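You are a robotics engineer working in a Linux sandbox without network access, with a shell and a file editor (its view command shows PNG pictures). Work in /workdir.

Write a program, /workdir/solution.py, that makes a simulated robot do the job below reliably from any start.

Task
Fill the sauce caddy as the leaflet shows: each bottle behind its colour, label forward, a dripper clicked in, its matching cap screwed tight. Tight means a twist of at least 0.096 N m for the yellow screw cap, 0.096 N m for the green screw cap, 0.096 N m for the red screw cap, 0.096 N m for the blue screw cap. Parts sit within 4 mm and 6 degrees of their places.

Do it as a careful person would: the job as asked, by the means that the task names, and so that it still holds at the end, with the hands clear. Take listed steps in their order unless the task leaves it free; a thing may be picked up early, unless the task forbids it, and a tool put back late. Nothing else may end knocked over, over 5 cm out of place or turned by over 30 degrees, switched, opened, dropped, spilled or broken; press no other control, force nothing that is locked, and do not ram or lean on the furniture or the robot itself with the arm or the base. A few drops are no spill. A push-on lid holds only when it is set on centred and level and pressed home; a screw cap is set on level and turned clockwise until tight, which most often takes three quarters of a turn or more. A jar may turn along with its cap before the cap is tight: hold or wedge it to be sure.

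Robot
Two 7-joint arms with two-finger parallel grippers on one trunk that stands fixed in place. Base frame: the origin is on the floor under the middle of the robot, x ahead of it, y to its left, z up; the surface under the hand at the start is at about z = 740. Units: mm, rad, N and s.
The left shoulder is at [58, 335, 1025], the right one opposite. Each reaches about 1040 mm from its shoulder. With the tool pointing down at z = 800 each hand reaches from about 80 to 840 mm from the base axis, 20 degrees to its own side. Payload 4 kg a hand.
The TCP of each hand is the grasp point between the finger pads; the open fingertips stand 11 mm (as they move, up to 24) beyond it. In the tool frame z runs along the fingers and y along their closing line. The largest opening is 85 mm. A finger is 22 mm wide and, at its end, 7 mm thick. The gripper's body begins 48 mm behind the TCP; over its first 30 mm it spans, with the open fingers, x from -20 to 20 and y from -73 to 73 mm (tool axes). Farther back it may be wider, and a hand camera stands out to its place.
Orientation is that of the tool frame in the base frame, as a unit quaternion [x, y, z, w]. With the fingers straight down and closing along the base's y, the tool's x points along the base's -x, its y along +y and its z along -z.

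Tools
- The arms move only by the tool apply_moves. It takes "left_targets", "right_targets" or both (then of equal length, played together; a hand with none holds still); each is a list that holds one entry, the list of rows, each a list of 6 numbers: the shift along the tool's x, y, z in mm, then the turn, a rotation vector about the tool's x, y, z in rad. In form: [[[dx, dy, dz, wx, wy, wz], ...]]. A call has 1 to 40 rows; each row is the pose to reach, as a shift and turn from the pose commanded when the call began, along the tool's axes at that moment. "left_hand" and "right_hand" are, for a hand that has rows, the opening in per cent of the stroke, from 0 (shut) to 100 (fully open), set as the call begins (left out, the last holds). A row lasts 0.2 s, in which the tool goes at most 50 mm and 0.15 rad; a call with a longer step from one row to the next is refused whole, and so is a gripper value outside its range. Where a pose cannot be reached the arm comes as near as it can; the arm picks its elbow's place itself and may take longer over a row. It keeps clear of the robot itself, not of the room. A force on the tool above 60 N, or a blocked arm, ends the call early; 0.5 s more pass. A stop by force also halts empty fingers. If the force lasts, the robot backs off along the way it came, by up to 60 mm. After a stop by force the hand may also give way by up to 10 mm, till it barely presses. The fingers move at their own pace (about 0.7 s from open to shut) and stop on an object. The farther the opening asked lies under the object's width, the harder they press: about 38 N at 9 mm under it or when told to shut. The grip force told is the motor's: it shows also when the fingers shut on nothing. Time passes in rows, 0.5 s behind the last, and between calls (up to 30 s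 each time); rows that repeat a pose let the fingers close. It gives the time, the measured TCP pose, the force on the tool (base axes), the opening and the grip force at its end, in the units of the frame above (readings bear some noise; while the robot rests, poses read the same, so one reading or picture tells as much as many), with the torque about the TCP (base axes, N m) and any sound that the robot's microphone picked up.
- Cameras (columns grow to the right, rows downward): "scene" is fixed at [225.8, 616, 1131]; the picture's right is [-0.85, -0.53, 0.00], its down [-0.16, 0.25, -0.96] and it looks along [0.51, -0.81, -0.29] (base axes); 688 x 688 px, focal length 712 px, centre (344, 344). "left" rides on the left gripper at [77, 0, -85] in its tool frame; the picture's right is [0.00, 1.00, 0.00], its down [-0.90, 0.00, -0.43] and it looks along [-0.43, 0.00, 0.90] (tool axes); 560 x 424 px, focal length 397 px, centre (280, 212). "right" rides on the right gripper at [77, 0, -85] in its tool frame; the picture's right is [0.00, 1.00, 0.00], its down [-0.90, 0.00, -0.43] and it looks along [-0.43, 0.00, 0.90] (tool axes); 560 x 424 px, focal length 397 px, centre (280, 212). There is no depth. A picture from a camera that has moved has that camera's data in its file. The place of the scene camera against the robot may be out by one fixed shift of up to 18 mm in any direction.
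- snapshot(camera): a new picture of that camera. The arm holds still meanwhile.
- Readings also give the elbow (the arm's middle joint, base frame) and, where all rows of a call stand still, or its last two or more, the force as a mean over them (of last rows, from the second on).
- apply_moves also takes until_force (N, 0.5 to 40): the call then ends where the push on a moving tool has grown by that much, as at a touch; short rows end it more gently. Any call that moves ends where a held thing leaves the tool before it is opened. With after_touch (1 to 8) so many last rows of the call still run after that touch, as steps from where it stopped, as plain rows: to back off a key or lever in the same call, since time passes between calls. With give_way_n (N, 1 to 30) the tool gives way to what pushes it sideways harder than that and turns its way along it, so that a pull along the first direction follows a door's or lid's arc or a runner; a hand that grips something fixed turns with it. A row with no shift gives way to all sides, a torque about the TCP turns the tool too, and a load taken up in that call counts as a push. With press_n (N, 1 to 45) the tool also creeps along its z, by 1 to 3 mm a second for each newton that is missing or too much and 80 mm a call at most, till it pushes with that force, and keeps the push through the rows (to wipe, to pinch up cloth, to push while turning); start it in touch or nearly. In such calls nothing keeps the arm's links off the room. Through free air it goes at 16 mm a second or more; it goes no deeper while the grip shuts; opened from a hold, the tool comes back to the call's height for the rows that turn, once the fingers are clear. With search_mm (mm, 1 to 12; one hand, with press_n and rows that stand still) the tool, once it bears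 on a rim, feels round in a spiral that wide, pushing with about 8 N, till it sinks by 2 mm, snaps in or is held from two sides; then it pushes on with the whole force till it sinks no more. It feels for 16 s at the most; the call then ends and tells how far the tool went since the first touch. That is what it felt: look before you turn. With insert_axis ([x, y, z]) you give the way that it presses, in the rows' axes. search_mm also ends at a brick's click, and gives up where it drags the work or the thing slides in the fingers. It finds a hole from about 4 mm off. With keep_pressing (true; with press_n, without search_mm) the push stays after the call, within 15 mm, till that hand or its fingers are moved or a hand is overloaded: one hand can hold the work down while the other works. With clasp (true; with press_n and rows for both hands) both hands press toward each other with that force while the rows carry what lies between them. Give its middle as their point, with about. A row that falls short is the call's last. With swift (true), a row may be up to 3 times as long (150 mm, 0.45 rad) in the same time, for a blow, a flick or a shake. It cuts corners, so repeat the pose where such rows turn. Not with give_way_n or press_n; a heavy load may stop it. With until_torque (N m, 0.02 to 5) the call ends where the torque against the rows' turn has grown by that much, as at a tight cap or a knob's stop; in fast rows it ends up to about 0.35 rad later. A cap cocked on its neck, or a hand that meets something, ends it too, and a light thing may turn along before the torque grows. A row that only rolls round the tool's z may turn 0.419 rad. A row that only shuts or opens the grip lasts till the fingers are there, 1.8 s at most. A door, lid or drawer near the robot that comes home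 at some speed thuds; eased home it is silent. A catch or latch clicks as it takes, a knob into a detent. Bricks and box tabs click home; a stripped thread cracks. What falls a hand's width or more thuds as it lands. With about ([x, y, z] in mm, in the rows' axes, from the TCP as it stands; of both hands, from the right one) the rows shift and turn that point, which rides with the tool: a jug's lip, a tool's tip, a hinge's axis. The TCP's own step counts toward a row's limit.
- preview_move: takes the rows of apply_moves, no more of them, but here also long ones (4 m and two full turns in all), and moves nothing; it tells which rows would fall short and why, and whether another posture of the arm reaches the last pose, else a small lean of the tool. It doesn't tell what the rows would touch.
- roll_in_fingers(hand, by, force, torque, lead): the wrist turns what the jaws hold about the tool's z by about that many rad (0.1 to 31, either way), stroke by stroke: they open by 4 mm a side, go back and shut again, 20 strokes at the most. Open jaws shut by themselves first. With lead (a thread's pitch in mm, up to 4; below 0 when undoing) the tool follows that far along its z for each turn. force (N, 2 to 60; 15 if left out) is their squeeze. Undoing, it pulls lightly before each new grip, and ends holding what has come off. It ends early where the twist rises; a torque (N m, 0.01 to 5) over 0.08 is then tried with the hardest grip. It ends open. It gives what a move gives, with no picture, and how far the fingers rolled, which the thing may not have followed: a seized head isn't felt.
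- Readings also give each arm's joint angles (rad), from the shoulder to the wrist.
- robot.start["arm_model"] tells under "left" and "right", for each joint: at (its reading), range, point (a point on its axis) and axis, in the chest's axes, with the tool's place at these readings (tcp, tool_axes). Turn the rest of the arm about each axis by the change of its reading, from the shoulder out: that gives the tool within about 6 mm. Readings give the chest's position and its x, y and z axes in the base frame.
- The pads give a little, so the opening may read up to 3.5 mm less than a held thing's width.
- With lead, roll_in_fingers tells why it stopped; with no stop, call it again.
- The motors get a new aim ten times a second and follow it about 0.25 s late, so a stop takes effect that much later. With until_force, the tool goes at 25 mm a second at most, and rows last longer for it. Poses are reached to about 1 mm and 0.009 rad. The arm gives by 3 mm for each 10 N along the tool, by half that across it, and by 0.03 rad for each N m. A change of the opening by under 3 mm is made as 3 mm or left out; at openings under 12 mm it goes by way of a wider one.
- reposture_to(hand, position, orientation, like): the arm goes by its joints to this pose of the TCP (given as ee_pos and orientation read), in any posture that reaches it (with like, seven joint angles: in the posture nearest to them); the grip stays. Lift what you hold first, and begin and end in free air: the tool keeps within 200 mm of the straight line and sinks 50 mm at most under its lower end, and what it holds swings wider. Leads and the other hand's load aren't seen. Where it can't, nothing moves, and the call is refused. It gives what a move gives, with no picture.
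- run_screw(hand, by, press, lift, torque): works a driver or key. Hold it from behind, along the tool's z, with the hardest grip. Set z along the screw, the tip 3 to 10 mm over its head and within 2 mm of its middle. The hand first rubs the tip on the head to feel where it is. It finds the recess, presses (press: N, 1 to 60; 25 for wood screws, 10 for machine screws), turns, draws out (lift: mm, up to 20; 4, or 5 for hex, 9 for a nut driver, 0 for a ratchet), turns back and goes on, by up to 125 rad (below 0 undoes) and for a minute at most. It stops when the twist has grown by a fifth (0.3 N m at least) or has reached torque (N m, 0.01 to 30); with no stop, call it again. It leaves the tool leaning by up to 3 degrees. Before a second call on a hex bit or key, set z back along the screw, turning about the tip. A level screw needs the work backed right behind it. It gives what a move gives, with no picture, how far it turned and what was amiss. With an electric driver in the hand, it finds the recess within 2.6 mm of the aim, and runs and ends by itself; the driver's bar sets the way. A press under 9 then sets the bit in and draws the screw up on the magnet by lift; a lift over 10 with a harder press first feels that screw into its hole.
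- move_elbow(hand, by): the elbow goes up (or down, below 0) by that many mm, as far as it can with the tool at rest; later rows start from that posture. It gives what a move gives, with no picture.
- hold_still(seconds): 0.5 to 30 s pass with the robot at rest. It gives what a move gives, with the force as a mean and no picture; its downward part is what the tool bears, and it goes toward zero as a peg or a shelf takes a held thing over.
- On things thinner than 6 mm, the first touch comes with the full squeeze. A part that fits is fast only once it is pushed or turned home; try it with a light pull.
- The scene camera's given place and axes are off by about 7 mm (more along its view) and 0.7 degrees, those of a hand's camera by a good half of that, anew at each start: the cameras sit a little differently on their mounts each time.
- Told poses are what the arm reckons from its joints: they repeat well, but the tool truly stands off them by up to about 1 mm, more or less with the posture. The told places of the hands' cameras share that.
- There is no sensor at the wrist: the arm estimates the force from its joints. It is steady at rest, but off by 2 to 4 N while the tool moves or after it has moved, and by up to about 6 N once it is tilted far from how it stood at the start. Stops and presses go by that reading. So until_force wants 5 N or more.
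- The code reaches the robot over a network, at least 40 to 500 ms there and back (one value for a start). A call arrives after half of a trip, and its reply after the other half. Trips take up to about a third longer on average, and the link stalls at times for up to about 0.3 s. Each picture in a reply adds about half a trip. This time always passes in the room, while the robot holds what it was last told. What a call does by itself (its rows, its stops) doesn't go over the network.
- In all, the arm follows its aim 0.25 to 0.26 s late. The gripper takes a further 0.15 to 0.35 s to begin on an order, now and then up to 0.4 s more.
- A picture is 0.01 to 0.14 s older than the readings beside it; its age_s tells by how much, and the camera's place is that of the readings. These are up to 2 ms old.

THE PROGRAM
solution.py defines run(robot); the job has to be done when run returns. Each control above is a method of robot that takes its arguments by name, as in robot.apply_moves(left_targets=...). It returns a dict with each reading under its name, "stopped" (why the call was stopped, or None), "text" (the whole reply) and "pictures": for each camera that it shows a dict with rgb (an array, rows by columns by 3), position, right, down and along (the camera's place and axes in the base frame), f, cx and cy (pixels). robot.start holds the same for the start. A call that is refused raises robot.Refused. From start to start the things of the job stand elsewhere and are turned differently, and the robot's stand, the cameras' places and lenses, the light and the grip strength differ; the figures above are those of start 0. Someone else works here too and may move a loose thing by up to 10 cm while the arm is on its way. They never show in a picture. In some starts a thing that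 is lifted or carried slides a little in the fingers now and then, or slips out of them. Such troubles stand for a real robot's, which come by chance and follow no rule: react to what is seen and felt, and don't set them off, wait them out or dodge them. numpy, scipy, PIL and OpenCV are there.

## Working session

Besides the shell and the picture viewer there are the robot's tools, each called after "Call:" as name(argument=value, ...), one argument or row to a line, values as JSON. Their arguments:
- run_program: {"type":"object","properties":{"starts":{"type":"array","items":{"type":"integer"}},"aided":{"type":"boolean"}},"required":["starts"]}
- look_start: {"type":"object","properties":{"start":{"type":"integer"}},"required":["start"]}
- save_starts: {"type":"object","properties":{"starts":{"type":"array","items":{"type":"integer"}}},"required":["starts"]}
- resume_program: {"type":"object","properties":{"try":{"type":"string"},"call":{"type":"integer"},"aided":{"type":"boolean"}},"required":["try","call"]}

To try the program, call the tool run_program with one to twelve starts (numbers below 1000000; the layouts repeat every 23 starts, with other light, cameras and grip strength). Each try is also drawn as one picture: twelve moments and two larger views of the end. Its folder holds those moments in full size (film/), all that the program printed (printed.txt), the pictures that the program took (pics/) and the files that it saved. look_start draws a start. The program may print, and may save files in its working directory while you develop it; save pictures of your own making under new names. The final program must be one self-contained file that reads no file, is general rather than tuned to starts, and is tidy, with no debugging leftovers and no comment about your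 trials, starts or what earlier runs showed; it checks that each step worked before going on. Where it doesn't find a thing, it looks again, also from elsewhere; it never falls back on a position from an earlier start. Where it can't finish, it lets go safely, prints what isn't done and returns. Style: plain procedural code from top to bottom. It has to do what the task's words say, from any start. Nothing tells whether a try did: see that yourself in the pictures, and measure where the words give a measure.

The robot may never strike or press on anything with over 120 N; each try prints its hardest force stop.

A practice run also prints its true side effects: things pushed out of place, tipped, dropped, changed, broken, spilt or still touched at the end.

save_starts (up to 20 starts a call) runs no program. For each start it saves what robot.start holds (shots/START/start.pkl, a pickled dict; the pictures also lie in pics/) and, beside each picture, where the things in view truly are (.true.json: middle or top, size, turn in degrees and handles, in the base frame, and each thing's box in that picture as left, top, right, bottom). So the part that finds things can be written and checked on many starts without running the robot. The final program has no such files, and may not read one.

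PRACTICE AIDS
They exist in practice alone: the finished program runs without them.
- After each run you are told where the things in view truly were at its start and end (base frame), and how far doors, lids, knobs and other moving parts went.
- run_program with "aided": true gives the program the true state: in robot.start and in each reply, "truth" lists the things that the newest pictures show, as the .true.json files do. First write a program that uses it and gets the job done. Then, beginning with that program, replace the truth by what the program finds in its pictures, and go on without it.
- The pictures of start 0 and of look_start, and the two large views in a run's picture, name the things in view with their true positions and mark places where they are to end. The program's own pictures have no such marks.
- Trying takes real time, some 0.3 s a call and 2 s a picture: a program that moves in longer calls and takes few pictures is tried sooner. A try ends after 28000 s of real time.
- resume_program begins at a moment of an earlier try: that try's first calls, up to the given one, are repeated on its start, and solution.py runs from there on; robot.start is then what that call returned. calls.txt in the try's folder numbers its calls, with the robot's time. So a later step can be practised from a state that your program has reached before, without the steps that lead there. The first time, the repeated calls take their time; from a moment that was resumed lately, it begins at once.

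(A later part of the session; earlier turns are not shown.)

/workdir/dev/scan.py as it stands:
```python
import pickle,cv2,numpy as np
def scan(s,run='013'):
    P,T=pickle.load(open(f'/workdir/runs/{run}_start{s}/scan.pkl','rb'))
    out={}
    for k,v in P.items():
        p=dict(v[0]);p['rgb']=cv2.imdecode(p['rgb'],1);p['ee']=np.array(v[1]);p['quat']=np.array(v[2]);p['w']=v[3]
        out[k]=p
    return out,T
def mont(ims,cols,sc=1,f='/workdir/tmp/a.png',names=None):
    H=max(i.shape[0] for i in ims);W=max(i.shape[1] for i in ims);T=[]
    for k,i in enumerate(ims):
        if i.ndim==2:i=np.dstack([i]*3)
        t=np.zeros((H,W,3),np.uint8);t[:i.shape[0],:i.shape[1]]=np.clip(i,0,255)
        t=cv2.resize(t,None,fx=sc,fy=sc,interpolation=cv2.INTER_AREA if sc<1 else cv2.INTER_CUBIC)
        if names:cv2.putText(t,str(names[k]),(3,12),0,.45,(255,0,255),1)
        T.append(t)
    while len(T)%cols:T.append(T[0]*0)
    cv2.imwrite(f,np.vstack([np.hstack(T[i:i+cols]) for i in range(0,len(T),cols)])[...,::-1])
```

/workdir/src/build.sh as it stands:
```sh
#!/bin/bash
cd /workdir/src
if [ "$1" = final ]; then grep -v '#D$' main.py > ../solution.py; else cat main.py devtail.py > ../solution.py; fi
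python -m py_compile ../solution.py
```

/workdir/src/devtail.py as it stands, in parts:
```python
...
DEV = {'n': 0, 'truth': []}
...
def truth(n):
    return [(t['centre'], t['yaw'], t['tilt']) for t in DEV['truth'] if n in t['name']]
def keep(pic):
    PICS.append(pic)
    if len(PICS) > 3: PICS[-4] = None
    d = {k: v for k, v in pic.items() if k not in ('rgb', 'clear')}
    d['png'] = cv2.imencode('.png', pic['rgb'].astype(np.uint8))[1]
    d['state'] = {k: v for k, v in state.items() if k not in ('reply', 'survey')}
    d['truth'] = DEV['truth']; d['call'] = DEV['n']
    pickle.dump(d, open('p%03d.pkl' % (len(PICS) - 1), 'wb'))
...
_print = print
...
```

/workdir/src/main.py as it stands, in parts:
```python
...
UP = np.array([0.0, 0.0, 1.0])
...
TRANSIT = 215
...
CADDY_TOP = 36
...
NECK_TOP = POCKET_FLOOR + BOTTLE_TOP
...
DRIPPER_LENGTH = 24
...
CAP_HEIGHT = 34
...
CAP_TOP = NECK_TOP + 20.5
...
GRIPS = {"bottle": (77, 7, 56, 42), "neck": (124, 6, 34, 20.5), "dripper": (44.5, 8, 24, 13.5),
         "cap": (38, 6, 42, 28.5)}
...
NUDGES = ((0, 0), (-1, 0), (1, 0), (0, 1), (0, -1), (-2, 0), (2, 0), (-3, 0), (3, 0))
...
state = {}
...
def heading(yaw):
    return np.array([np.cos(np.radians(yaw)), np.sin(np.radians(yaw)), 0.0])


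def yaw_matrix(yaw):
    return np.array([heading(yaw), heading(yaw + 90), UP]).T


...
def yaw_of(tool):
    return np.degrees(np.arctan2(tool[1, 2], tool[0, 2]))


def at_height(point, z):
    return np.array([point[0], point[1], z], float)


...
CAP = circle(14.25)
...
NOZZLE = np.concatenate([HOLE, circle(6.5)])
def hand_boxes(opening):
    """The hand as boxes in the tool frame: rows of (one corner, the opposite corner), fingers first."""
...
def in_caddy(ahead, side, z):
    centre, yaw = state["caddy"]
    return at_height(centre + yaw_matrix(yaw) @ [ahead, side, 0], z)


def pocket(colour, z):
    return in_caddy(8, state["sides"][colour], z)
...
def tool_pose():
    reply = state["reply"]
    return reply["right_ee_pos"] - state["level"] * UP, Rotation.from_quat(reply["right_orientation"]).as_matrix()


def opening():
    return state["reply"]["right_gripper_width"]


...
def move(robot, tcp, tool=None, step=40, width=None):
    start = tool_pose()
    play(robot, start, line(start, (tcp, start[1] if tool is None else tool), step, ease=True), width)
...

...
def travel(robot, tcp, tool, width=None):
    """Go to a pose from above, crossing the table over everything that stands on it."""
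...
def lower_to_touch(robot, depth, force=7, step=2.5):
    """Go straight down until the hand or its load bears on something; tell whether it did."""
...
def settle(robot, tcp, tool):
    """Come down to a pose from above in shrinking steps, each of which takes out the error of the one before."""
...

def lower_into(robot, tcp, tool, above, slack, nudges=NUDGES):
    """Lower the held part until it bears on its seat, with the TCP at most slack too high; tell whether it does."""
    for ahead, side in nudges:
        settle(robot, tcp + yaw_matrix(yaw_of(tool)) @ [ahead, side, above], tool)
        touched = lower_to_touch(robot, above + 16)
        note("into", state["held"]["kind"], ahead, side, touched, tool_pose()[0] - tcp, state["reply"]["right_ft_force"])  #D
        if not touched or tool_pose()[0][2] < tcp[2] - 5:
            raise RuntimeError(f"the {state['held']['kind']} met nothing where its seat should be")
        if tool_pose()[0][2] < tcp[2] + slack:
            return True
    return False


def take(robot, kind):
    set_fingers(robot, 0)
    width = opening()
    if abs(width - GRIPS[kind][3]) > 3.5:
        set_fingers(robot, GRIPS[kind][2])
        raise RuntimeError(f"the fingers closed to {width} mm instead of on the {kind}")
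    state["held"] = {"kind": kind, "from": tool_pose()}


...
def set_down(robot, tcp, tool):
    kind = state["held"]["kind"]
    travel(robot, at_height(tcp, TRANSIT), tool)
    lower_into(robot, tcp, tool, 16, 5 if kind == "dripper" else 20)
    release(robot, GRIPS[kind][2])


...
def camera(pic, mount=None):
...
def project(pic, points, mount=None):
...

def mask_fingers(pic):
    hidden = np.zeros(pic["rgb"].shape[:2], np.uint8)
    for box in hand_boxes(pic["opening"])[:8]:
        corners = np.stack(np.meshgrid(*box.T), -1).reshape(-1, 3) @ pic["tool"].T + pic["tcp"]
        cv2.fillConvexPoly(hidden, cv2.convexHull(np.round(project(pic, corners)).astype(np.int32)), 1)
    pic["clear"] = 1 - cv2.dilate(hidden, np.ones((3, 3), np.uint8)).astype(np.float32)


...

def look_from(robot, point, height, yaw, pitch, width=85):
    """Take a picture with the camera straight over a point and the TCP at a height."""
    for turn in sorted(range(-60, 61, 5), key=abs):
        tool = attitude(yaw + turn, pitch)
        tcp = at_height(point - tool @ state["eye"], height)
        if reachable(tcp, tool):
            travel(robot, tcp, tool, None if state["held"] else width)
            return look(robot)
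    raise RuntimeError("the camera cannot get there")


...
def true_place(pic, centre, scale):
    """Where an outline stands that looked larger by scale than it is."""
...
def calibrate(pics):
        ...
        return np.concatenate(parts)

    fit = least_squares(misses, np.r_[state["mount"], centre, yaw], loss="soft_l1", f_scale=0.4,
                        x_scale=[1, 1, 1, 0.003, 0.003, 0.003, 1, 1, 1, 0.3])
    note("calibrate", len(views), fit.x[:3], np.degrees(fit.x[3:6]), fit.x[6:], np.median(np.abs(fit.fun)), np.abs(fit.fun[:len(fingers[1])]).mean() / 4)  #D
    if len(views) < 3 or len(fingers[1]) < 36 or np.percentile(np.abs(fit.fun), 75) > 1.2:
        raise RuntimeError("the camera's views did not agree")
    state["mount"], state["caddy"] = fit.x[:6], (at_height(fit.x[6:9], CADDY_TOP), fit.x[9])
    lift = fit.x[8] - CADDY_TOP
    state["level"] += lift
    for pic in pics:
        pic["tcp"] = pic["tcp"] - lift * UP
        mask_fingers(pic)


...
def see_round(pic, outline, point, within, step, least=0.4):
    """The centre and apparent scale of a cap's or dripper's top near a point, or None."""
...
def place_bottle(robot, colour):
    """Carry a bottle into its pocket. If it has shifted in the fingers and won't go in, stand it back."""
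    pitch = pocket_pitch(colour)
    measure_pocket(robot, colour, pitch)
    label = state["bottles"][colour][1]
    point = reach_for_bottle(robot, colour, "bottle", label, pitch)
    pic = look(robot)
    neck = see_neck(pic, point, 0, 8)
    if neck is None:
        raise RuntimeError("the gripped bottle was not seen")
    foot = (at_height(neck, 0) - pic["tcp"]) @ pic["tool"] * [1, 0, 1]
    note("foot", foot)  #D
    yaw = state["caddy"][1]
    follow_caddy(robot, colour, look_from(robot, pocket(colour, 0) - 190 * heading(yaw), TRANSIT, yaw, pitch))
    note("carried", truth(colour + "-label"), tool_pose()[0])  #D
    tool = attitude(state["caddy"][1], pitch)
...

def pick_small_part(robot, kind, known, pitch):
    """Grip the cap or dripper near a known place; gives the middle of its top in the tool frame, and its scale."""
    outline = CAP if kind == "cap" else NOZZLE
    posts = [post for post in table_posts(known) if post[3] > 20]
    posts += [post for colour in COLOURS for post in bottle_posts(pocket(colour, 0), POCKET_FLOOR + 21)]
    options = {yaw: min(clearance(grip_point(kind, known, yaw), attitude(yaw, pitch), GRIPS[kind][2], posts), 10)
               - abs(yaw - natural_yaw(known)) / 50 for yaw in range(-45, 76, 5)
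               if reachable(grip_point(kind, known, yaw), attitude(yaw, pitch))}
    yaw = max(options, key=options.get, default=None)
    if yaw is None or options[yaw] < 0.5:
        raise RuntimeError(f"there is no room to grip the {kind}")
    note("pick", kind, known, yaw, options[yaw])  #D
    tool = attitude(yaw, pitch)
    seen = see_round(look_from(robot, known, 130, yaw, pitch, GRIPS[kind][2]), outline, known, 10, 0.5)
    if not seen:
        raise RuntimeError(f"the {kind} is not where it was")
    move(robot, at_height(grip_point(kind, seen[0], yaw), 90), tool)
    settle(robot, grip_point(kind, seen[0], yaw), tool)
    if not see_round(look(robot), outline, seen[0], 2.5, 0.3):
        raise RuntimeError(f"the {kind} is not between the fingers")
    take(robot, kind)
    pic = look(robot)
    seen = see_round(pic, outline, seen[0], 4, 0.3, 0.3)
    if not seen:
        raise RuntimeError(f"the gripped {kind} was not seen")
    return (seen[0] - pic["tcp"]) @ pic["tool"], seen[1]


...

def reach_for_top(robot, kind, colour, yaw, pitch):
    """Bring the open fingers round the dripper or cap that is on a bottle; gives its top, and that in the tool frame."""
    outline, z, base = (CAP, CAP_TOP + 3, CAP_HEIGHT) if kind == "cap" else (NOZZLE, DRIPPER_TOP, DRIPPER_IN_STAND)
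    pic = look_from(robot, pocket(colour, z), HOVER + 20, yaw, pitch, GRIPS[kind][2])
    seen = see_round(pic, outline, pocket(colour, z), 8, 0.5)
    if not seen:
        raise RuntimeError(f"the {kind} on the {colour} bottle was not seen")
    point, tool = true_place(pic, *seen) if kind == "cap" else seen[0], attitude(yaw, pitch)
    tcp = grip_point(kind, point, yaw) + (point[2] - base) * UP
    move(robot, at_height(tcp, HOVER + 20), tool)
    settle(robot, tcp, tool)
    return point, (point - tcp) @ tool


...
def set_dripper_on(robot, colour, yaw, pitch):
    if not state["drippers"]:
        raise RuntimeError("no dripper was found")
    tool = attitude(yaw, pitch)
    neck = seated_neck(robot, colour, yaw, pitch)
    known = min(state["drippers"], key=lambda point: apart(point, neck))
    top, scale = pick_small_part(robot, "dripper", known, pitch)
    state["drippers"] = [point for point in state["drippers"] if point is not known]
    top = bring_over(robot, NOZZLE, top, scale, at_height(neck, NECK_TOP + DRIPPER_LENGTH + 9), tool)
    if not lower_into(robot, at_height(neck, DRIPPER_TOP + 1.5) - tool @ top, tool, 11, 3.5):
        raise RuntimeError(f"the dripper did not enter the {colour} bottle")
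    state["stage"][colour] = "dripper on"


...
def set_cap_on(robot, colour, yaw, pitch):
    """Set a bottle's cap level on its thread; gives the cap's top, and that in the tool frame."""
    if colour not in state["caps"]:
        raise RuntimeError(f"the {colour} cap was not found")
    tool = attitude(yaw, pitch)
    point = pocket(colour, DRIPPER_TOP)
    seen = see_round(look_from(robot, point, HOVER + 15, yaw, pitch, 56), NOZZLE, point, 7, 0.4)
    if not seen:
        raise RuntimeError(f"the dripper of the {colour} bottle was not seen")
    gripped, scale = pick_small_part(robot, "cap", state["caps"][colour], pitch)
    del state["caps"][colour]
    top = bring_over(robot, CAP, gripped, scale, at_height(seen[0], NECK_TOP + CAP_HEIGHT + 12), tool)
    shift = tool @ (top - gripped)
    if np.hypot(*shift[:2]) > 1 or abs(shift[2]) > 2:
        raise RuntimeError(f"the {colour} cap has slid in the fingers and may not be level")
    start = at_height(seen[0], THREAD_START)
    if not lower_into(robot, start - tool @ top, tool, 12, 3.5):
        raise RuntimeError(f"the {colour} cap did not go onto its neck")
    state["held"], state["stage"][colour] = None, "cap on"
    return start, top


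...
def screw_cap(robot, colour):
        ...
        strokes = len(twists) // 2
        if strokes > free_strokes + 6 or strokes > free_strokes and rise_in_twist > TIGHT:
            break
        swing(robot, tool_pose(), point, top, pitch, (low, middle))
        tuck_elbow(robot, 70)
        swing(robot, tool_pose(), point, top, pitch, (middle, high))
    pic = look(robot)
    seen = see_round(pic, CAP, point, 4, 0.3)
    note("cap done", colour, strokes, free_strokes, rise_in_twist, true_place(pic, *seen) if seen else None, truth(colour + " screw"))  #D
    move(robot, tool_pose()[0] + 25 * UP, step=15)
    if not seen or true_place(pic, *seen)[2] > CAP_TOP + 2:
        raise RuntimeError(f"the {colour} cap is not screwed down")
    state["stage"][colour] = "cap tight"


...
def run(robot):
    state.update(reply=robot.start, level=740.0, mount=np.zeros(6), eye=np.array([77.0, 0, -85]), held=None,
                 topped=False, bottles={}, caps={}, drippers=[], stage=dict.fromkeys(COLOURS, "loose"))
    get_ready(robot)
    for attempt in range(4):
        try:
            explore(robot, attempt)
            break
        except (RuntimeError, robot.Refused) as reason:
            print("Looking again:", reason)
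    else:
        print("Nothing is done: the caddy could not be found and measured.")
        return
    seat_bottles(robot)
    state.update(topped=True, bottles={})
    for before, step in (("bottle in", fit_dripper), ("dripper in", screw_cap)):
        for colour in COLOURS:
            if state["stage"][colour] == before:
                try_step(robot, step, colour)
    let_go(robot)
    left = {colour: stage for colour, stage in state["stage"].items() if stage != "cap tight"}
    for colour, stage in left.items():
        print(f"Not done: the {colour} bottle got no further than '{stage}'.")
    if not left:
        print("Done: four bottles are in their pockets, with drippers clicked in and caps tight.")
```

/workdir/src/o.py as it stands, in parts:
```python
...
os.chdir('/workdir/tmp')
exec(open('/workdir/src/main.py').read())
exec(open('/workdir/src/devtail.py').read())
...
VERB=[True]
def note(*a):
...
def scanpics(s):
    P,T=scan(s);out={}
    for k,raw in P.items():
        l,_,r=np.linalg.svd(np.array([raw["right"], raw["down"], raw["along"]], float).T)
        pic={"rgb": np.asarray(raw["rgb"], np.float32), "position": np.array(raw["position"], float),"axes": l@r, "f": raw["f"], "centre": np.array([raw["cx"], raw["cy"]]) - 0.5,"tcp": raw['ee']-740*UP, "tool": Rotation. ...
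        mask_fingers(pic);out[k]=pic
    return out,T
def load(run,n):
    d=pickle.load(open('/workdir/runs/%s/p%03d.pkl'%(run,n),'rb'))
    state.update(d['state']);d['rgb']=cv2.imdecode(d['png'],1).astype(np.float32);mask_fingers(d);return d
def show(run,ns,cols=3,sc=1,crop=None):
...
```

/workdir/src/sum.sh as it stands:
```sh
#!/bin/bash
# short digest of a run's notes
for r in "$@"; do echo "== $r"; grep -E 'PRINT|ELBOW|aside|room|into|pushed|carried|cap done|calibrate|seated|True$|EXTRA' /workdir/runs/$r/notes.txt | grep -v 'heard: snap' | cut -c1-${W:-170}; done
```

```bash
cd /workdir; grep -E '^(4[0-2][0-9]|2[5-7][0-9])/' runs/015_start2/notes.txt | grep -E 'round|pick|PRINT' | cut -c1-150; W=200 src/sum.sh 015_start3 | grep -v seated; cat > tmp/q.py <<'E'
exec(open('/workdir/src/o.py').read())
show('015_start2',[54,55,59,60,68,69,78,79],4,2,(200,424,170,390))
E
python tmp/q.py
```

```text
252/56 pick dripper [650 150  32] 30 9.951
257/57 round 72 [650.19 150.66  32.  ] 0.917 0.912
262/58 round 72 [649.79 150.79  32.  ] 0.665 1.000
264/59 round 72 [649.61 151.39  32.  ] 0.494 0.990
271/60 round 72 [ 784.52 -101.59  158.59] 0.522 1.020
405/66 round 48 [796.63 101.81 146.5 ] 0.793 1.010
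412/67 round 72 [791.7   34.71 142.  ] 0.900 0.951
412/67 pick cap [660 -85  34] 15 9.984
417/68 round 48 [659.72 -84.58  34.  ] 0.901 0.996
422/69 round 48 [661.15 -86.62  34.  ] 0.113 0.993
422/69 PRINT Trying again: the cap is not between the fingers
== 015_start3
27/8 calibrate 9 [ 3.93 -4.9   5.84] [ 0.6  -0.27 -0.03] [771.93  29.83  35.94  -3.61] 0.250 0.126
47/16 room blue:21.206 green:20.146 red:-0.003 yellow:3.317
64/21 carried (((587.000 -58.000 936.000) -94.000 1)) [578.5  -57.6  215.06]
70/21 into bottle 0 0 True [ 0.02  0.21 -0.22] (-1.400 1.000 1.700)
75/22 room green:20.146 red:-0.003 yellow:3.317
92/27 carried (((592.000 78.000 935.000) -94.000 0)) [584.8   78.8  214.16]
98/27 into bottle 0 0 True [ 0.52  0.01 -0.03] (-1.000 1.700 1.700)
103/28 room red:21.807 yellow:3.317
119/33 carried (((589.000 8.000 935.000) -93.000 0)) [582.2    9.4  215.16]
125/33 into bottle 0 0 True [ 0.83 -1.47 24.18] (-1.700 1.500 -1.800)
128/33 into bottle -1 0 True [-1.27 -0.47 -0.02] (-0.700 1.200 2.300)
133/34 room yellow:89.377
151/39 carried (((597.000 145.000 935.000) -94.000 0)) [590.6  144.4  214.76]
157/39 into bottle 0 0 True [-0.09  0.37 -0.09] (0.000 0.800 1.300)
183/45 carried 72 [-0.27  0.4   0.09] ((white dripper (786.000 131.000 887.000) 1)) [778.6  129.   171.76]
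186/45 into dripper 0 0 True [ 0.92 -0.11 -0.02] (-0.500 1.300 0.700)
188/45 press 20 [-0.6 -0.5 -1.8] (-3.200 -2.000 19.300) True
213/50 carried 72 [ 0.05 -0.06 -0.66] ((white dripper (782.000 64.000 887.000) 1)) [774.7   62.6  172.06]
216/50 into dripper 0 0 True [ 0.47 -0.23 -1.03] (-1.100 1.400 2.100)
219/50 press 26 [ 0.2 -0.1 -1.7] (-4.900 -0.200 26.400) True
243/55 carried 72 [0.02 0.04 0.13] ((white dripper (778.000 -5.000 888.000) 0)) [770.7   -6.2  172.36]
246/55 into dripper 0 0 True [ 0.69 -0.74 -0.18] (-1.400 1.400 1.700)
248/55 press 20 [-0.1  0.  -1.5] (-5.000 0.500 20.400) True
274/60 carried 72 [-0.35 -0.12  0.24] ((white dripper (775.000 -73.000 886.000) 0)) [767.4  -74.1  171.16]
277/60 into dripper 0 0 True [ 0.59  0.23 -0.35] (-2.400 0.800 1.900)
278/60 press 14 [-0.4  0.1 -1.1] (-2.800 -0.300 15.300) True
306/65 carried 48 [-0.36 -0.04  0.77] ((yellow screw cap (786.000 130.000 895.000) 1)) [782.3  127.5  175.96]
309/65 into cap 0 0 True [ 0.23 -0.31  0.98] (-1.200 1.600 0.400)
411/66 cap done yellow 15 14 0.440 [786.66 130.87 146.34] (((787.000 130.000 869.000) -33.000 0))
437/71 carried 48 [ 0.77 -0.74 -0.11] ((green screw cap (783.000 63.000 895.000) 0)) [778.7   59.6  176.36]
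437/71 PRINT Trying again: the green cap has slid in the fingers and may not be level
444/71 into cap 0 0 True [0.4 0.  0.4] (-0.200 1.000 0.900)
486/82 carried 48 [ 0.79 -0.15  0.34] ((green screw cap (783.000 64.000 894.000) 0)) [778.9   60.1  174.96]
489/82 into cap 0 0 True [0.18 0.28 0.85] (0.100 1.400 1.100)
571/83 cap done green 12 11 0.344 [781.89  63.29 146.87] (((783.000 63.000 869.000) 47.000 0))
598/88 carried 48 [ 0.15 -0.39 -0.12] ((red screw cap (779.000 -5.000 895.000) 1)) [775.1   -8.1  176.56]
601/88 into cap 0 0 True [0.09 0.43 0.62] (-0.800 0.800 -0.200)
683/89 cap done red 12 11 0.519 [778.01  -4.61 146.56] (((779.000 -5.000 869.000) -3.000 0))
710/94 carried 48 [ 0.76 -0.08  0.45] ((blue screw cap (774.000 -73.000 896.000) 0)) [770.5  -76.3  176.16]
713/94 into cap 0 0 True [-0.18  0.23  1.05] (-1.000 0.500 0.700)
795/95 cap done blue 12 11 0.530 [773.4  -72.42 146.21] (((774.000 -73.000 869.000) 19.000 0))
797/95 PRINT Done: four bottles are in their pockets, with drippers clicked in and caps tight.
```

View /workdir/tmp/a.png

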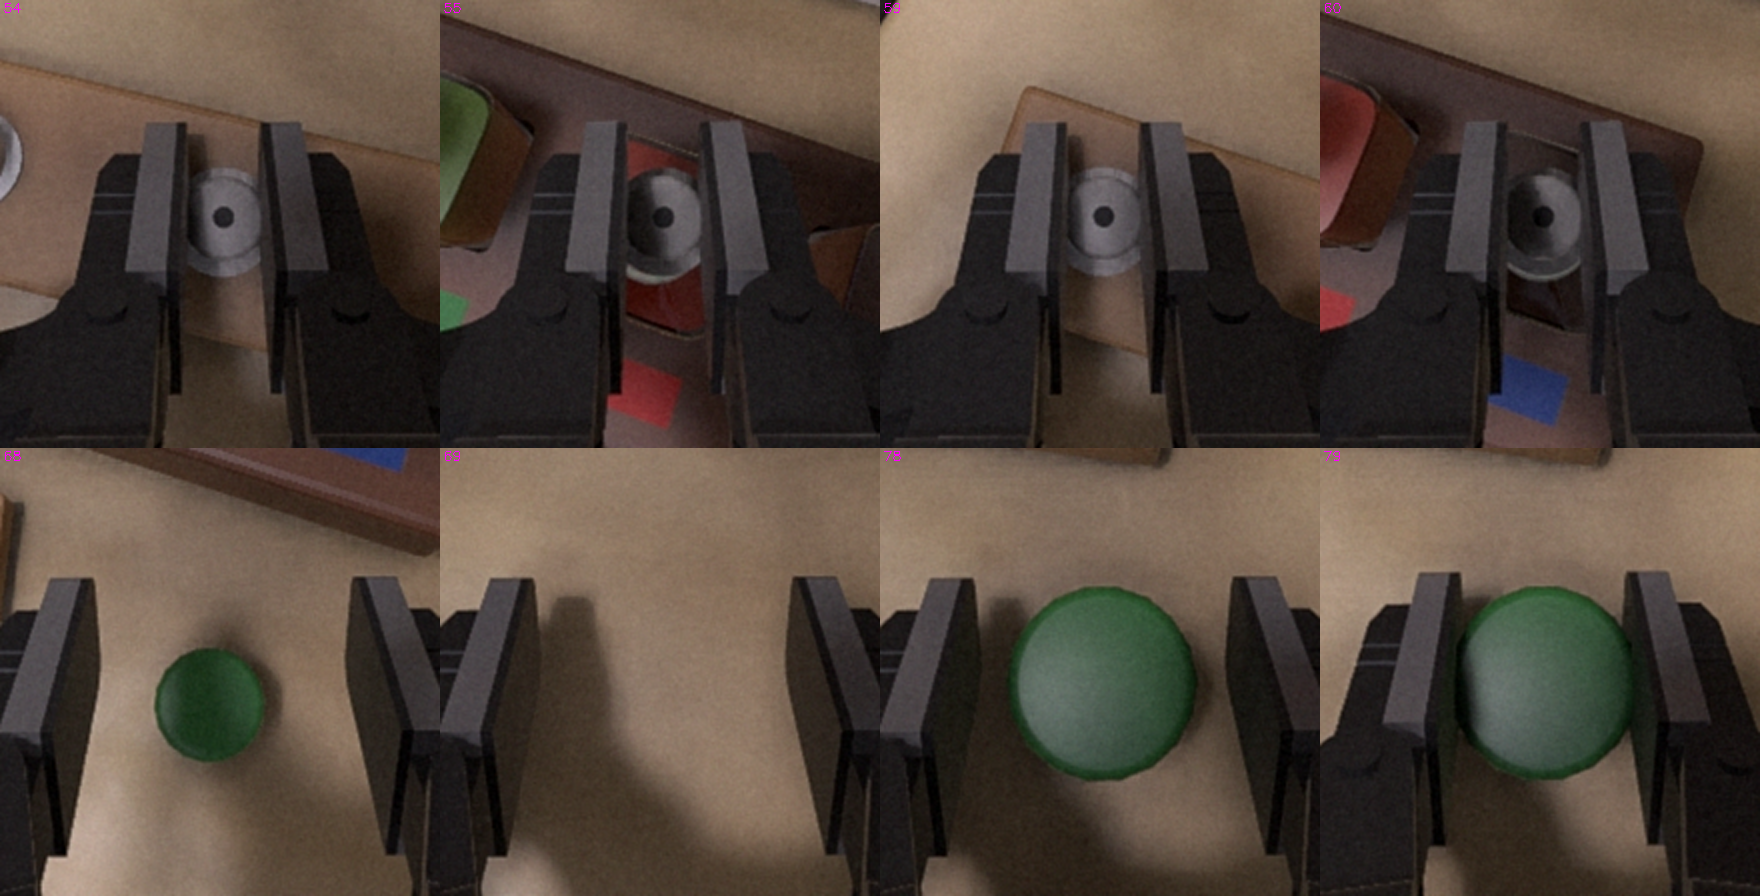

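```bash
cd /workdir; cat > tmp/q.py <<'E'
exec(open('/workdir/src/o.py').read())
np.set_printoptions(precision=2,suppress=True)
for R in ('015_start2','015_start3'):
  E=[];A=[]
  for n in range(90):
    d=pickle.load(open('/workdir/runs/%s/p%03d.pkl'%(R,n),'rb'))
    e=(d['position']-d['state']['level']*UP-d['tcp'])@d['tool'];E.append(e)
    A.append(d['tool'].T@d['axes'])
  E=np.array(E);M=Rotation.from_matrix(A);m=M.mean()
  rv=np.degrees((m.inv()*M).as_rotvec())
  _print(E.mean(0),E.std(0),np.abs(E-E.mean(0)).max(0),rv.std(0),np.abs(rv).max(0))
  _print(m.as_matrix())
  for n in (44,45,49,50,64,65,70,71):_print(n,E[n]-E.mean(0),rv[n])
E
python tmp/q.py; cat runs/015_start2/pics/$(ls runs/015_start2/pics | grep json | sed -n 30p)
```

```text
[ 77.15   0.21 -86.51] [0.28 0.43 0.25] [0.84 1.19 0.88] [0.06 0.06 0.06] [0.14 0.17 0.16]
[[-0.   -0.9  -0.43]
 [ 1.   -0.    0.  ]
 [-0.   -0.43  0.9 ]]
44 [-0.24 -0.09 -0.2 ] [ 0.05  0.01 -0.02]
45 [ 0.36 -0.93 -0.88] [ 0.11 -0.01 -0.  ]
49 [ 0.22 -0.24  0.08] [ 0.02 -0.02  0.04]
50 [-0.09  0.46  0.08] [-0.05 -0.05 -0.01]
64 [-0.02 -0.1  -0.01] [-0.    0.04  0.  ]
65 [ 0.03 -0.51 -0.09] [0.06 0.02 0.03]
70 [-0.19 -0.08  0.18] [-0.04  0.04  0.01]
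71 [-0.21  0.26 -0.11] [-0.07  0.03 -0.04]
[ 78.14  -0.99 -85.78] [0.47 0.38 0.4 ] [1.4  1.33 1.09] [0.06 0.06 0.06] [0.24 0.2  0.18]
[[-0.   -0.9  -0.43]
 [ 1.    0.   -0.  ]
 [ 0.   -0.43  0.9 ]]
44 [0.28 0.06 0.17] [0.02 0.06 0.06]
45 [ 0.02 -0.21  0.05] [0.03 0.03 0.09]
49 [ 0.19 -0.24  0.07] [ 0.06  0.05 -0.05]
50 [0.15 0.06 0.3 ] [ 0.03 -0.01 -0.01]
64 [0.9  0.56 0.72] [-0.06  0.01  0.02]
65 [0.47 0.73 0.48] [-0.01 -0.05 -0.04]
70 [ 0.02 -0.07 -0.07] [-0.    0.01  0.08]
71 [0.43 0.61 0.43] [0.05 0.01 0.03]
{"position": [601.9, -220.1, 934.4], "right": [-0.2365, -0.9716, 0.0014], "down": [-0.9307, 0.2261, -0.2873], "along": [0.2788, -0.0693, -0.9578], "f": 396.7, "cx": 280.0, "cy": 212.0, "age_s": 0.032}
```

```bash
cd /workdir; cat > tmp/q.py <<'E'
exec(open('/workdir/src/o.py').read())
import re
np.set_printoptions(precision=2,suppress=True)
for R in ('015_start2','015_start3'):
  D=[pickle.load(open('/workdir/runs/%s/p%03d.pkl'%(R,n),'rb')) for n in range(94)]
  E=np.array([(d['position']-d['state']['level']*UP-d['tcp'])@d['tool'] for d in D]);e=E.mean(0)
  by={d['call']:(d['tool']@(E[i]-e)) for i,d in enumerate(D)}
  rows=[]
  for l in open('/workdir/runs/%s/notes.txt'%R):
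    m=re.match(r'(\d+)/\d+ settle \[(.*?)\]',l)
    if m and int(m[1])+1 in by:
        res=np.array(m[2].split(),float);n=by[int(m[1])+1];rows.append(np.r_[res,n,res+n])
  rows=np.array(rows);_print(len(rows),'std reading-goal, cam-reading, cam-goal',rows.std(0),'mean',rows.mean(0))
  # two pictures with only a finger call between them
  for a,b in zip(D,D[1:]):
    if b['call']-a['call']==2 and b['opening']<a['opening']-5:_print('   ',b['position']-a['position'],b['tcp']-a['tcp'])
E
python tmp/q.py | head -22
```

```text
21 std reading-goal, cam-reading, cam-goal [0.52 0.54 0.55 0.27 0.45 0.24 0.67 0.68 0.44] mean [ 0.14  0.02 -0.05 -0.14  0.09  0.09 -0.    0.11  0.03]
    [-1.  -0.2  0.4] [0.  0.2 0.1]
    [-116.1 -121.8    0.6] [-116.3 -122.3    0.8]
    [-0.8  0.5  0.7] [0.  0.4 0.2]
    [ 0.1 -0.1  0.4] [0.2 0.  0.4]
    [0.2 0.4 0.4] [0.2 0.5 0.4]
    [ 0.1 -0.1  0.1] [0.  0.1 0.3]
    [-0.1  0.   0. ] [-0.1  0.   0.1]
    [ 0.   0.  -0.1] [ 0.  -0.1 -0.2]
    [0.1 0.1 0.4] [ 0.1 -0.3 -0.1]
    [ 0.1 -0.5 -0.2] [ 0.2 -0.3  0. ]
    [-0.1  0.   0.1] [-0.1  0.2  0.2]
    [ 0.2 -0.3 -0.2] [-0.5  0.4 -0.2]
    [-0.1  0.2  0.4] [-0.2  0.3  0.5]
21 std reading-goal, cam-reading, cam-goal [0.41 0.44 0.49 0.54 0.19 0.17 0.52 0.47 0.46] mean [-0.05  0.01  0.02  0.24  0.17 -0.    0.19  0.18  0.02]
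    [0.2 0.3 0.2] [0.  0.2 0.1]
    [-0.3 -0.2 -0.1] [ 0.6  0.2 -0.1]
    [-0.5  0.2  0.2] [-0.5  0.3  0.5]
    [0.  0.  0.3] [-0.1  0.1  0. ]
    [0.  0.  0.1] [-0.1  0.1  0. ]
    [0.  0.1 0.2] [0.  0.1 0.3]
    [0.  0.1 0.3] [0.  0.  0.3]
```

```bash
cd /workdir; cat > tmp/edlib.py <<'E'
s=open('/workdir/src/main.py').read()
def sub(a,b):
    global s
    assert s.count(a)==1,(s.count(a),a)
    s=s.replace(a,b)
def cut(a,b,new):
    global s
    assert s.count(a)==1,(s.count(a),a)
    i=s.index(a);j=s.index(b,i) if b else len(s)
    s=s[:i]+new+s[j:]
def save():open('/workdir/src/main.py','w').write(s)
E
cat > tmp/ed.py <<'E'
exec(open('/workdir/tmp/edlib.py').read())
cut('def mask_fingers','def look_from','''def place_hand(pic):
    """Work out the hand's pose from the camera's, and which pixels the fingers leave clear."""
    told = np.mean(state["told"], 0)
    pic["tool"] = pic["axes"] @ told[:, :3].T
    pic["tcp"] = pic["position"] - state["level"] * UP - pic["tool"] @ told[:, 3]
    state["eye"] = (camera(pic)[0] - pic["tcp"]) @ pic["tool"]
    hidden = np.zeros(pic["rgb"].shape[:2], np.uint8)
    for box in hand_boxes(pic["opening"])[:8]:
        corners = np.stack(np.meshgrid(*box.T), -1).reshape(-1, 3) @ pic["tool"].T + pic["tcp"]
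        cv2.fillConvexPoly(hidden, cv2.convexHull(np.round(project(pic, corners)).astype(np.int32)), 1)
    pic["clear"] = 1 - cv2.dilate(hidden, np.ones((3, 3), np.uint8)).astype(np.float32)


def look(robot):
    raw = robot.snapshot(camera="right")["pictures"]["right"]
    left, _, right = np.linalg.svd(np.array([raw["right"], raw["down"], raw["along"]], float).T)
    pic = {"rgb": np.asarray(raw["rgb"], np.float32), "position": np.array(raw["position"], float),
           "axes": left @ right, "f": raw["f"], "centre": np.array([raw["cx"], raw["cy"]]) - 0.5, "opening": opening()}
    tcp, tool = tool_pose()
    state["told"].append(tool.T @ np.c_[pic["axes"], pic["position"] - state["level"] * UP - tcp])
    place_hand(pic)
    keep(pic)  #D
    return pic


''')
sub('''    centre, yaw = state["caddy"]
    views = []
    for pic in pics:
''','''    centre, yaw = state["caddy"]
    views = []
    for pic in pics:
        place_hand(pic)
''')
sub('''    lift = fit.x[8] - CADDY_TOP
    state["level"] += lift
    for pic in pics:
        pic["tcp"] = pic["tcp"] - lift * UP
        mask_fingers(pic)
''','''    state["level"] += fit.x[8] - CADDY_TOP
    for pic in pics:
        place_hand(pic)
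''')
cut('def lower_into','def take','''def feel_seat(robot, tcp, tool, above, nudge):
    """Lower the held part until it bears; gives how far the TCP then stands over the height of its aim."""
    settle(robot, tcp + yaw_matrix(yaw_of(tool)) @ [*nudge, above], tool)
    touched = lower_to_touch(robot, above + 16)
    note("into", state["held"]["kind"], nudge, touched, tool_pose()[0] - tcp, state["reply"]["right_ft_force"])  #D
    if not touched or tool_pose()[0][2] < tcp[2] - 5:
        raise RuntimeError(f"the {state['held']['kind']} met nothing where its seat should be")
    return tool_pose()[0][2] - tcp[2]


def lower_into(robot, tcp, tool, above, slack, nudges=NUDGES):
    """Tell whether the held part went into its seat: to within slack of the aim, or well below the seat's rim."""
    heights = {}
    for nudge in nudges:
        heights[nudge] = feel_seat(robot, tcp, tool, above, nudge)
        if heights[nudge] < max(slack, max(heights.values()) - slack - 1):
            return True
    return feel_seat(robot, tcp, tool, above, min(heights, key=heights.get)) < max(heights.values()) - slack - 1


''')
sub('''lower_into(robot, tcp, tool, 16, 5 if kind == "dripper" else 20)''','''lower_into(robot, tcp, tool, 16, 3.5 if kind == "dripper" else 20)''')
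sub('''def pick_small_part(''','''def see_held(pic, outline, point):
    """The middle of the held cap's or dripper's top in the tool frame, and its apparent scale."""
    seen = see_round(pic, outline, point, 6, 0.3, 0.25)
    if not seen:
        raise RuntimeError("the part was not seen where the fingers should hold it")
    return (seen[0] - pic["tcp"]) @ pic["tool"], seen[1]


def pick_small_part(''')
cut('''    pic = look(robot)
    seen = see_round(pic, outline, seen[0], 4, 0.3, 0.3)''','def reach_for_top','''    return see_held(look(robot), outline, seen[0])


def bring_over(robot, outline, top, goal, tool):
    """Carry the held part's top to a goal, and see how it sits in the fingers now."""
    travel(robot, at_height(goal - tool @ top, TRANSIT), tool)
    settle(robot, goal - tool @ top, tool)
    pic = look(robot)
    note("carried", len(outline), (tool @ (see_held(pic, outline, pic["tcp"] + pic["tool"] @ top)[0] - top)) @ yaw_matrix(yaw_of(tool)), [(t["name"], t["centre"], t["tilt"]) for t in DEV["truth"] if t["centre"][2] > 878], pic["tcp"])  #D
    return see_held(pic, outline, pic["tcp"] + pic["tool"] @ top)


''')
sub('''    top, scale = pick_small_part(robot, "dripper", known, pitch)''','''    top, _ = pick_small_part(robot, "dripper", known, pitch)''')
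sub('''    top = bring_over(robot, NOZZLE, top, scale, at_height(neck, NECK_TOP + DRIPPER_LENGTH + 9), tool)''','''    top, _ = bring_over(robot, NOZZLE, top, at_height(neck, NECK_TOP + DRIPPER_LENGTH + 9), tool)''')
cut('''    gripped, scale = pick_small_part(robot, "cap"''','''        raise RuntimeError(f"the {colour} cap has slid''','''    gripped, state["cap scale"] = pick_small_part(robot, "cap", state["caps"][colour], pitch)
    del state["caps"][colour]
    top, scale = bring_over(robot, CAP, gripped, at_height(seen[0], NECK_TOP + CAP_HEIGHT + 12), tool)
    note("carried scale", scale / state["cap scale"])  #D
    if np.linalg.norm(top - gripped) > 0.8 or abs(scale / state["cap scale"] - 1) > 0.02:
''')
cut('''    note("cap done"''','''        raise RuntimeError(f"the {colour} cap is not screwed down")''','''    note("cap done", colour, strokes, free_strokes, rise_in_twist, true_place(pic, seen[0], seen[1] / state["cap scale"]) if seen else None, truth(colour + " screw"))  #D
    move(robot, tool_pose()[0] + 25 * UP, step=15)
    if not seen or true_place(pic, seen[0], seen[1] / state["cap scale"])[2] > CAP_TOP + 2.5:
''')
sub('''np.array([77.0, 0, -85]), held=None,
                 topped=False,''','''np.array([77.0, 0, -85]), told=[],
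                 held=None, topped=False,''')
save()
E
python tmp/ed.py; python - <<'E'
s=open('/workdir/src/o.py').read()
s=s.replace("mask_fingers(pic);out","state['told']=[pic['tool'].T@np.c_[pic['axes'],pic['position']-740*UP-pic['tcp']]];place_hand(pic);out")
s=s.replace("mask_fingers(d);return d","state['told']=d['state'].get('told') or [d['tool'].T@np.c_[d['axes'],d['position']-state['level']*UP-d['tcp']]];place_hand(d);return d")
open('/workdir/src/o.py','w').write(s)
E
src/build.sh; grep -n mask_fingers src/main.py; cat > tmp/q.py <<'E'
exec(open('/workdir/src/o.py').read())
VERB[0]=False
for R,prs in (('015_start2',[(44,45),(49,50),(54,55),(59,60),(64,65),(79,80),(85,86),(91,92)]),('015_start3',[(44,45),(49,50),(54,55),(59,60),(64,65),(70,71),(81,82),(87,88),(93,94)])):
  D=[pickle.load(open('/workdir/runs/%s/p%03d.pkl'%(R,n),'rb')) for n in range(90)]
  told=[d['tool'].T@np.c_[d['axes'],d['position']-d['state']['level']*UP-d['tcp']] for d in D]
  for a,b in prs:
    p,q=load(R,a),load(R,b);state['told']=told;place_hand(p);place_hand(q)
    kind='cap' if p['opening']>20 else 'dripper';o=CAP if kind=='cap' else NOZZLE
    yaw=yaw_of(p['tool'])
    t0,s0=see_held(p,o,at_height(p['tcp']+GRIPS[kind][1]*heading(yaw),34 if kind=='cap' else 32))
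    t1,s1=see_held(q,o,q['tcp']+q['tool']@t0)
    extra=''
    if kind=='cap':
        f=load(R,b+1)
        if f['opening']>35 and f['opening']<40:
            se=see_round(f,CAP,at_height(f['tcp']+6*heading(yaw_of(f['tool'])),146.5),5,.3);extra=true_place(f,se[0],se[1]/s0),true_place(f,se[0],se[1]/s1)
    _print(R,a,kind,t1-t0,'%.3f'%(s1/s0),extra)
E
python tmp/q.py
```

```text
015_start2 44 dripper [ 0. -0.  0.] 0.998 
015_start2 49 dripper [ 0.   -0.01  0.  ] 1.001 
015_start2 54 dripper [-0.02  0.   -0.02] 0.999 
015_start2 59 dripper [-0.01 -0.05 -0.01] 1.032 
015_start2 64 cap [ 0.04 -0.17  0.03] 0.998 (array([796.56, 101.85, 147.94]), array([796.55, 101.85, 148.2 ]))
015_start2 79 cap [-0.02  0.05 -0.02] 1.002 (array([792.47,  33.89, 147.96]), array([792.48,  33.88, 147.67]))
015_start2 85 cap [-0.09 -0.01 -0.08] 1.007 (array([788.17, -34.09, 148.44]), array([788.19, -34.1 , 147.58]))
015_start2 91 cap [-0.01 -0.05 -0.01] 0.999 (array([ 783.9 , -101.79,  149.06]), array([ 783.9 , -101.79,  149.16]))
015_start3 44 dripper [-0.   -0.04 -0.  ] 1.002 
015_start3 49 dripper [-0.   -0.06 -0.  ] 0.996 
015_start3 54 dripper [-0.   -0.02 -0.  ] 1.000 
015_start3 59 dripper [-0.01 -0.07 -0.01] 1.000 
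015_start3 64 cap [-0.   -0.08 -0.  ] 1.007 (array([786.67, 130.86, 146.8 ]), array([786.66, 130.87, 145.97]))
015_start3 70 cap [0.01 0.04 0.01] 1.001 
015_start3 81 cap [-0.01 -0.04 -0.01] 1.000 (array([781.88,  63.24, 147.39]), array([781.88,  63.24, 147.38]))
015_start3 87 cap [ 0.01 -0.04  0.01] 1.001 (array([778.02,  -4.63, 147.43]), array([778.02,  -4.63, 147.36]))
015_start3 93 cap [ 0.05 -0.04  0.05] 1.000 (array([773.41, -72.44, 146.86]), array([773.41, -72.44, 146.83]))
```

```bash
cd /workdir; cat > tmp/ed.py <<'E'
exec(open('/workdir/tmp/edlib.py').read())
sub('gripped, state["cap scale"] = pick','gripped, gripped_scale = pick')
sub('''scale / state["cap scale"])  #D
    if np.linalg.norm(top - gripped) > 0.8 or abs(scale / state["cap scale"] - 1) > 0.02:''','''scale / gripped_scale)  #D
    if np.linalg.norm(top - gripped) > 0.5 or abs(scale / gripped_scale - 1) > 0.02:''')
s=s.replace('true_place(pic, seen[0], seen[1] / state["cap scale"])','true_place(pic, *seen)').replace('CAP_TOP + 2.5:','CAP_TOP + 3:')
save()
E
python tmp/ed.py; src/build.sh; grep -n 'cap scale' src/main.py; df -h /workdir | tail -1; du -sh runs
```

```text
/dev/vda        252G  2.1G   80G   3% /
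623M	runs
```

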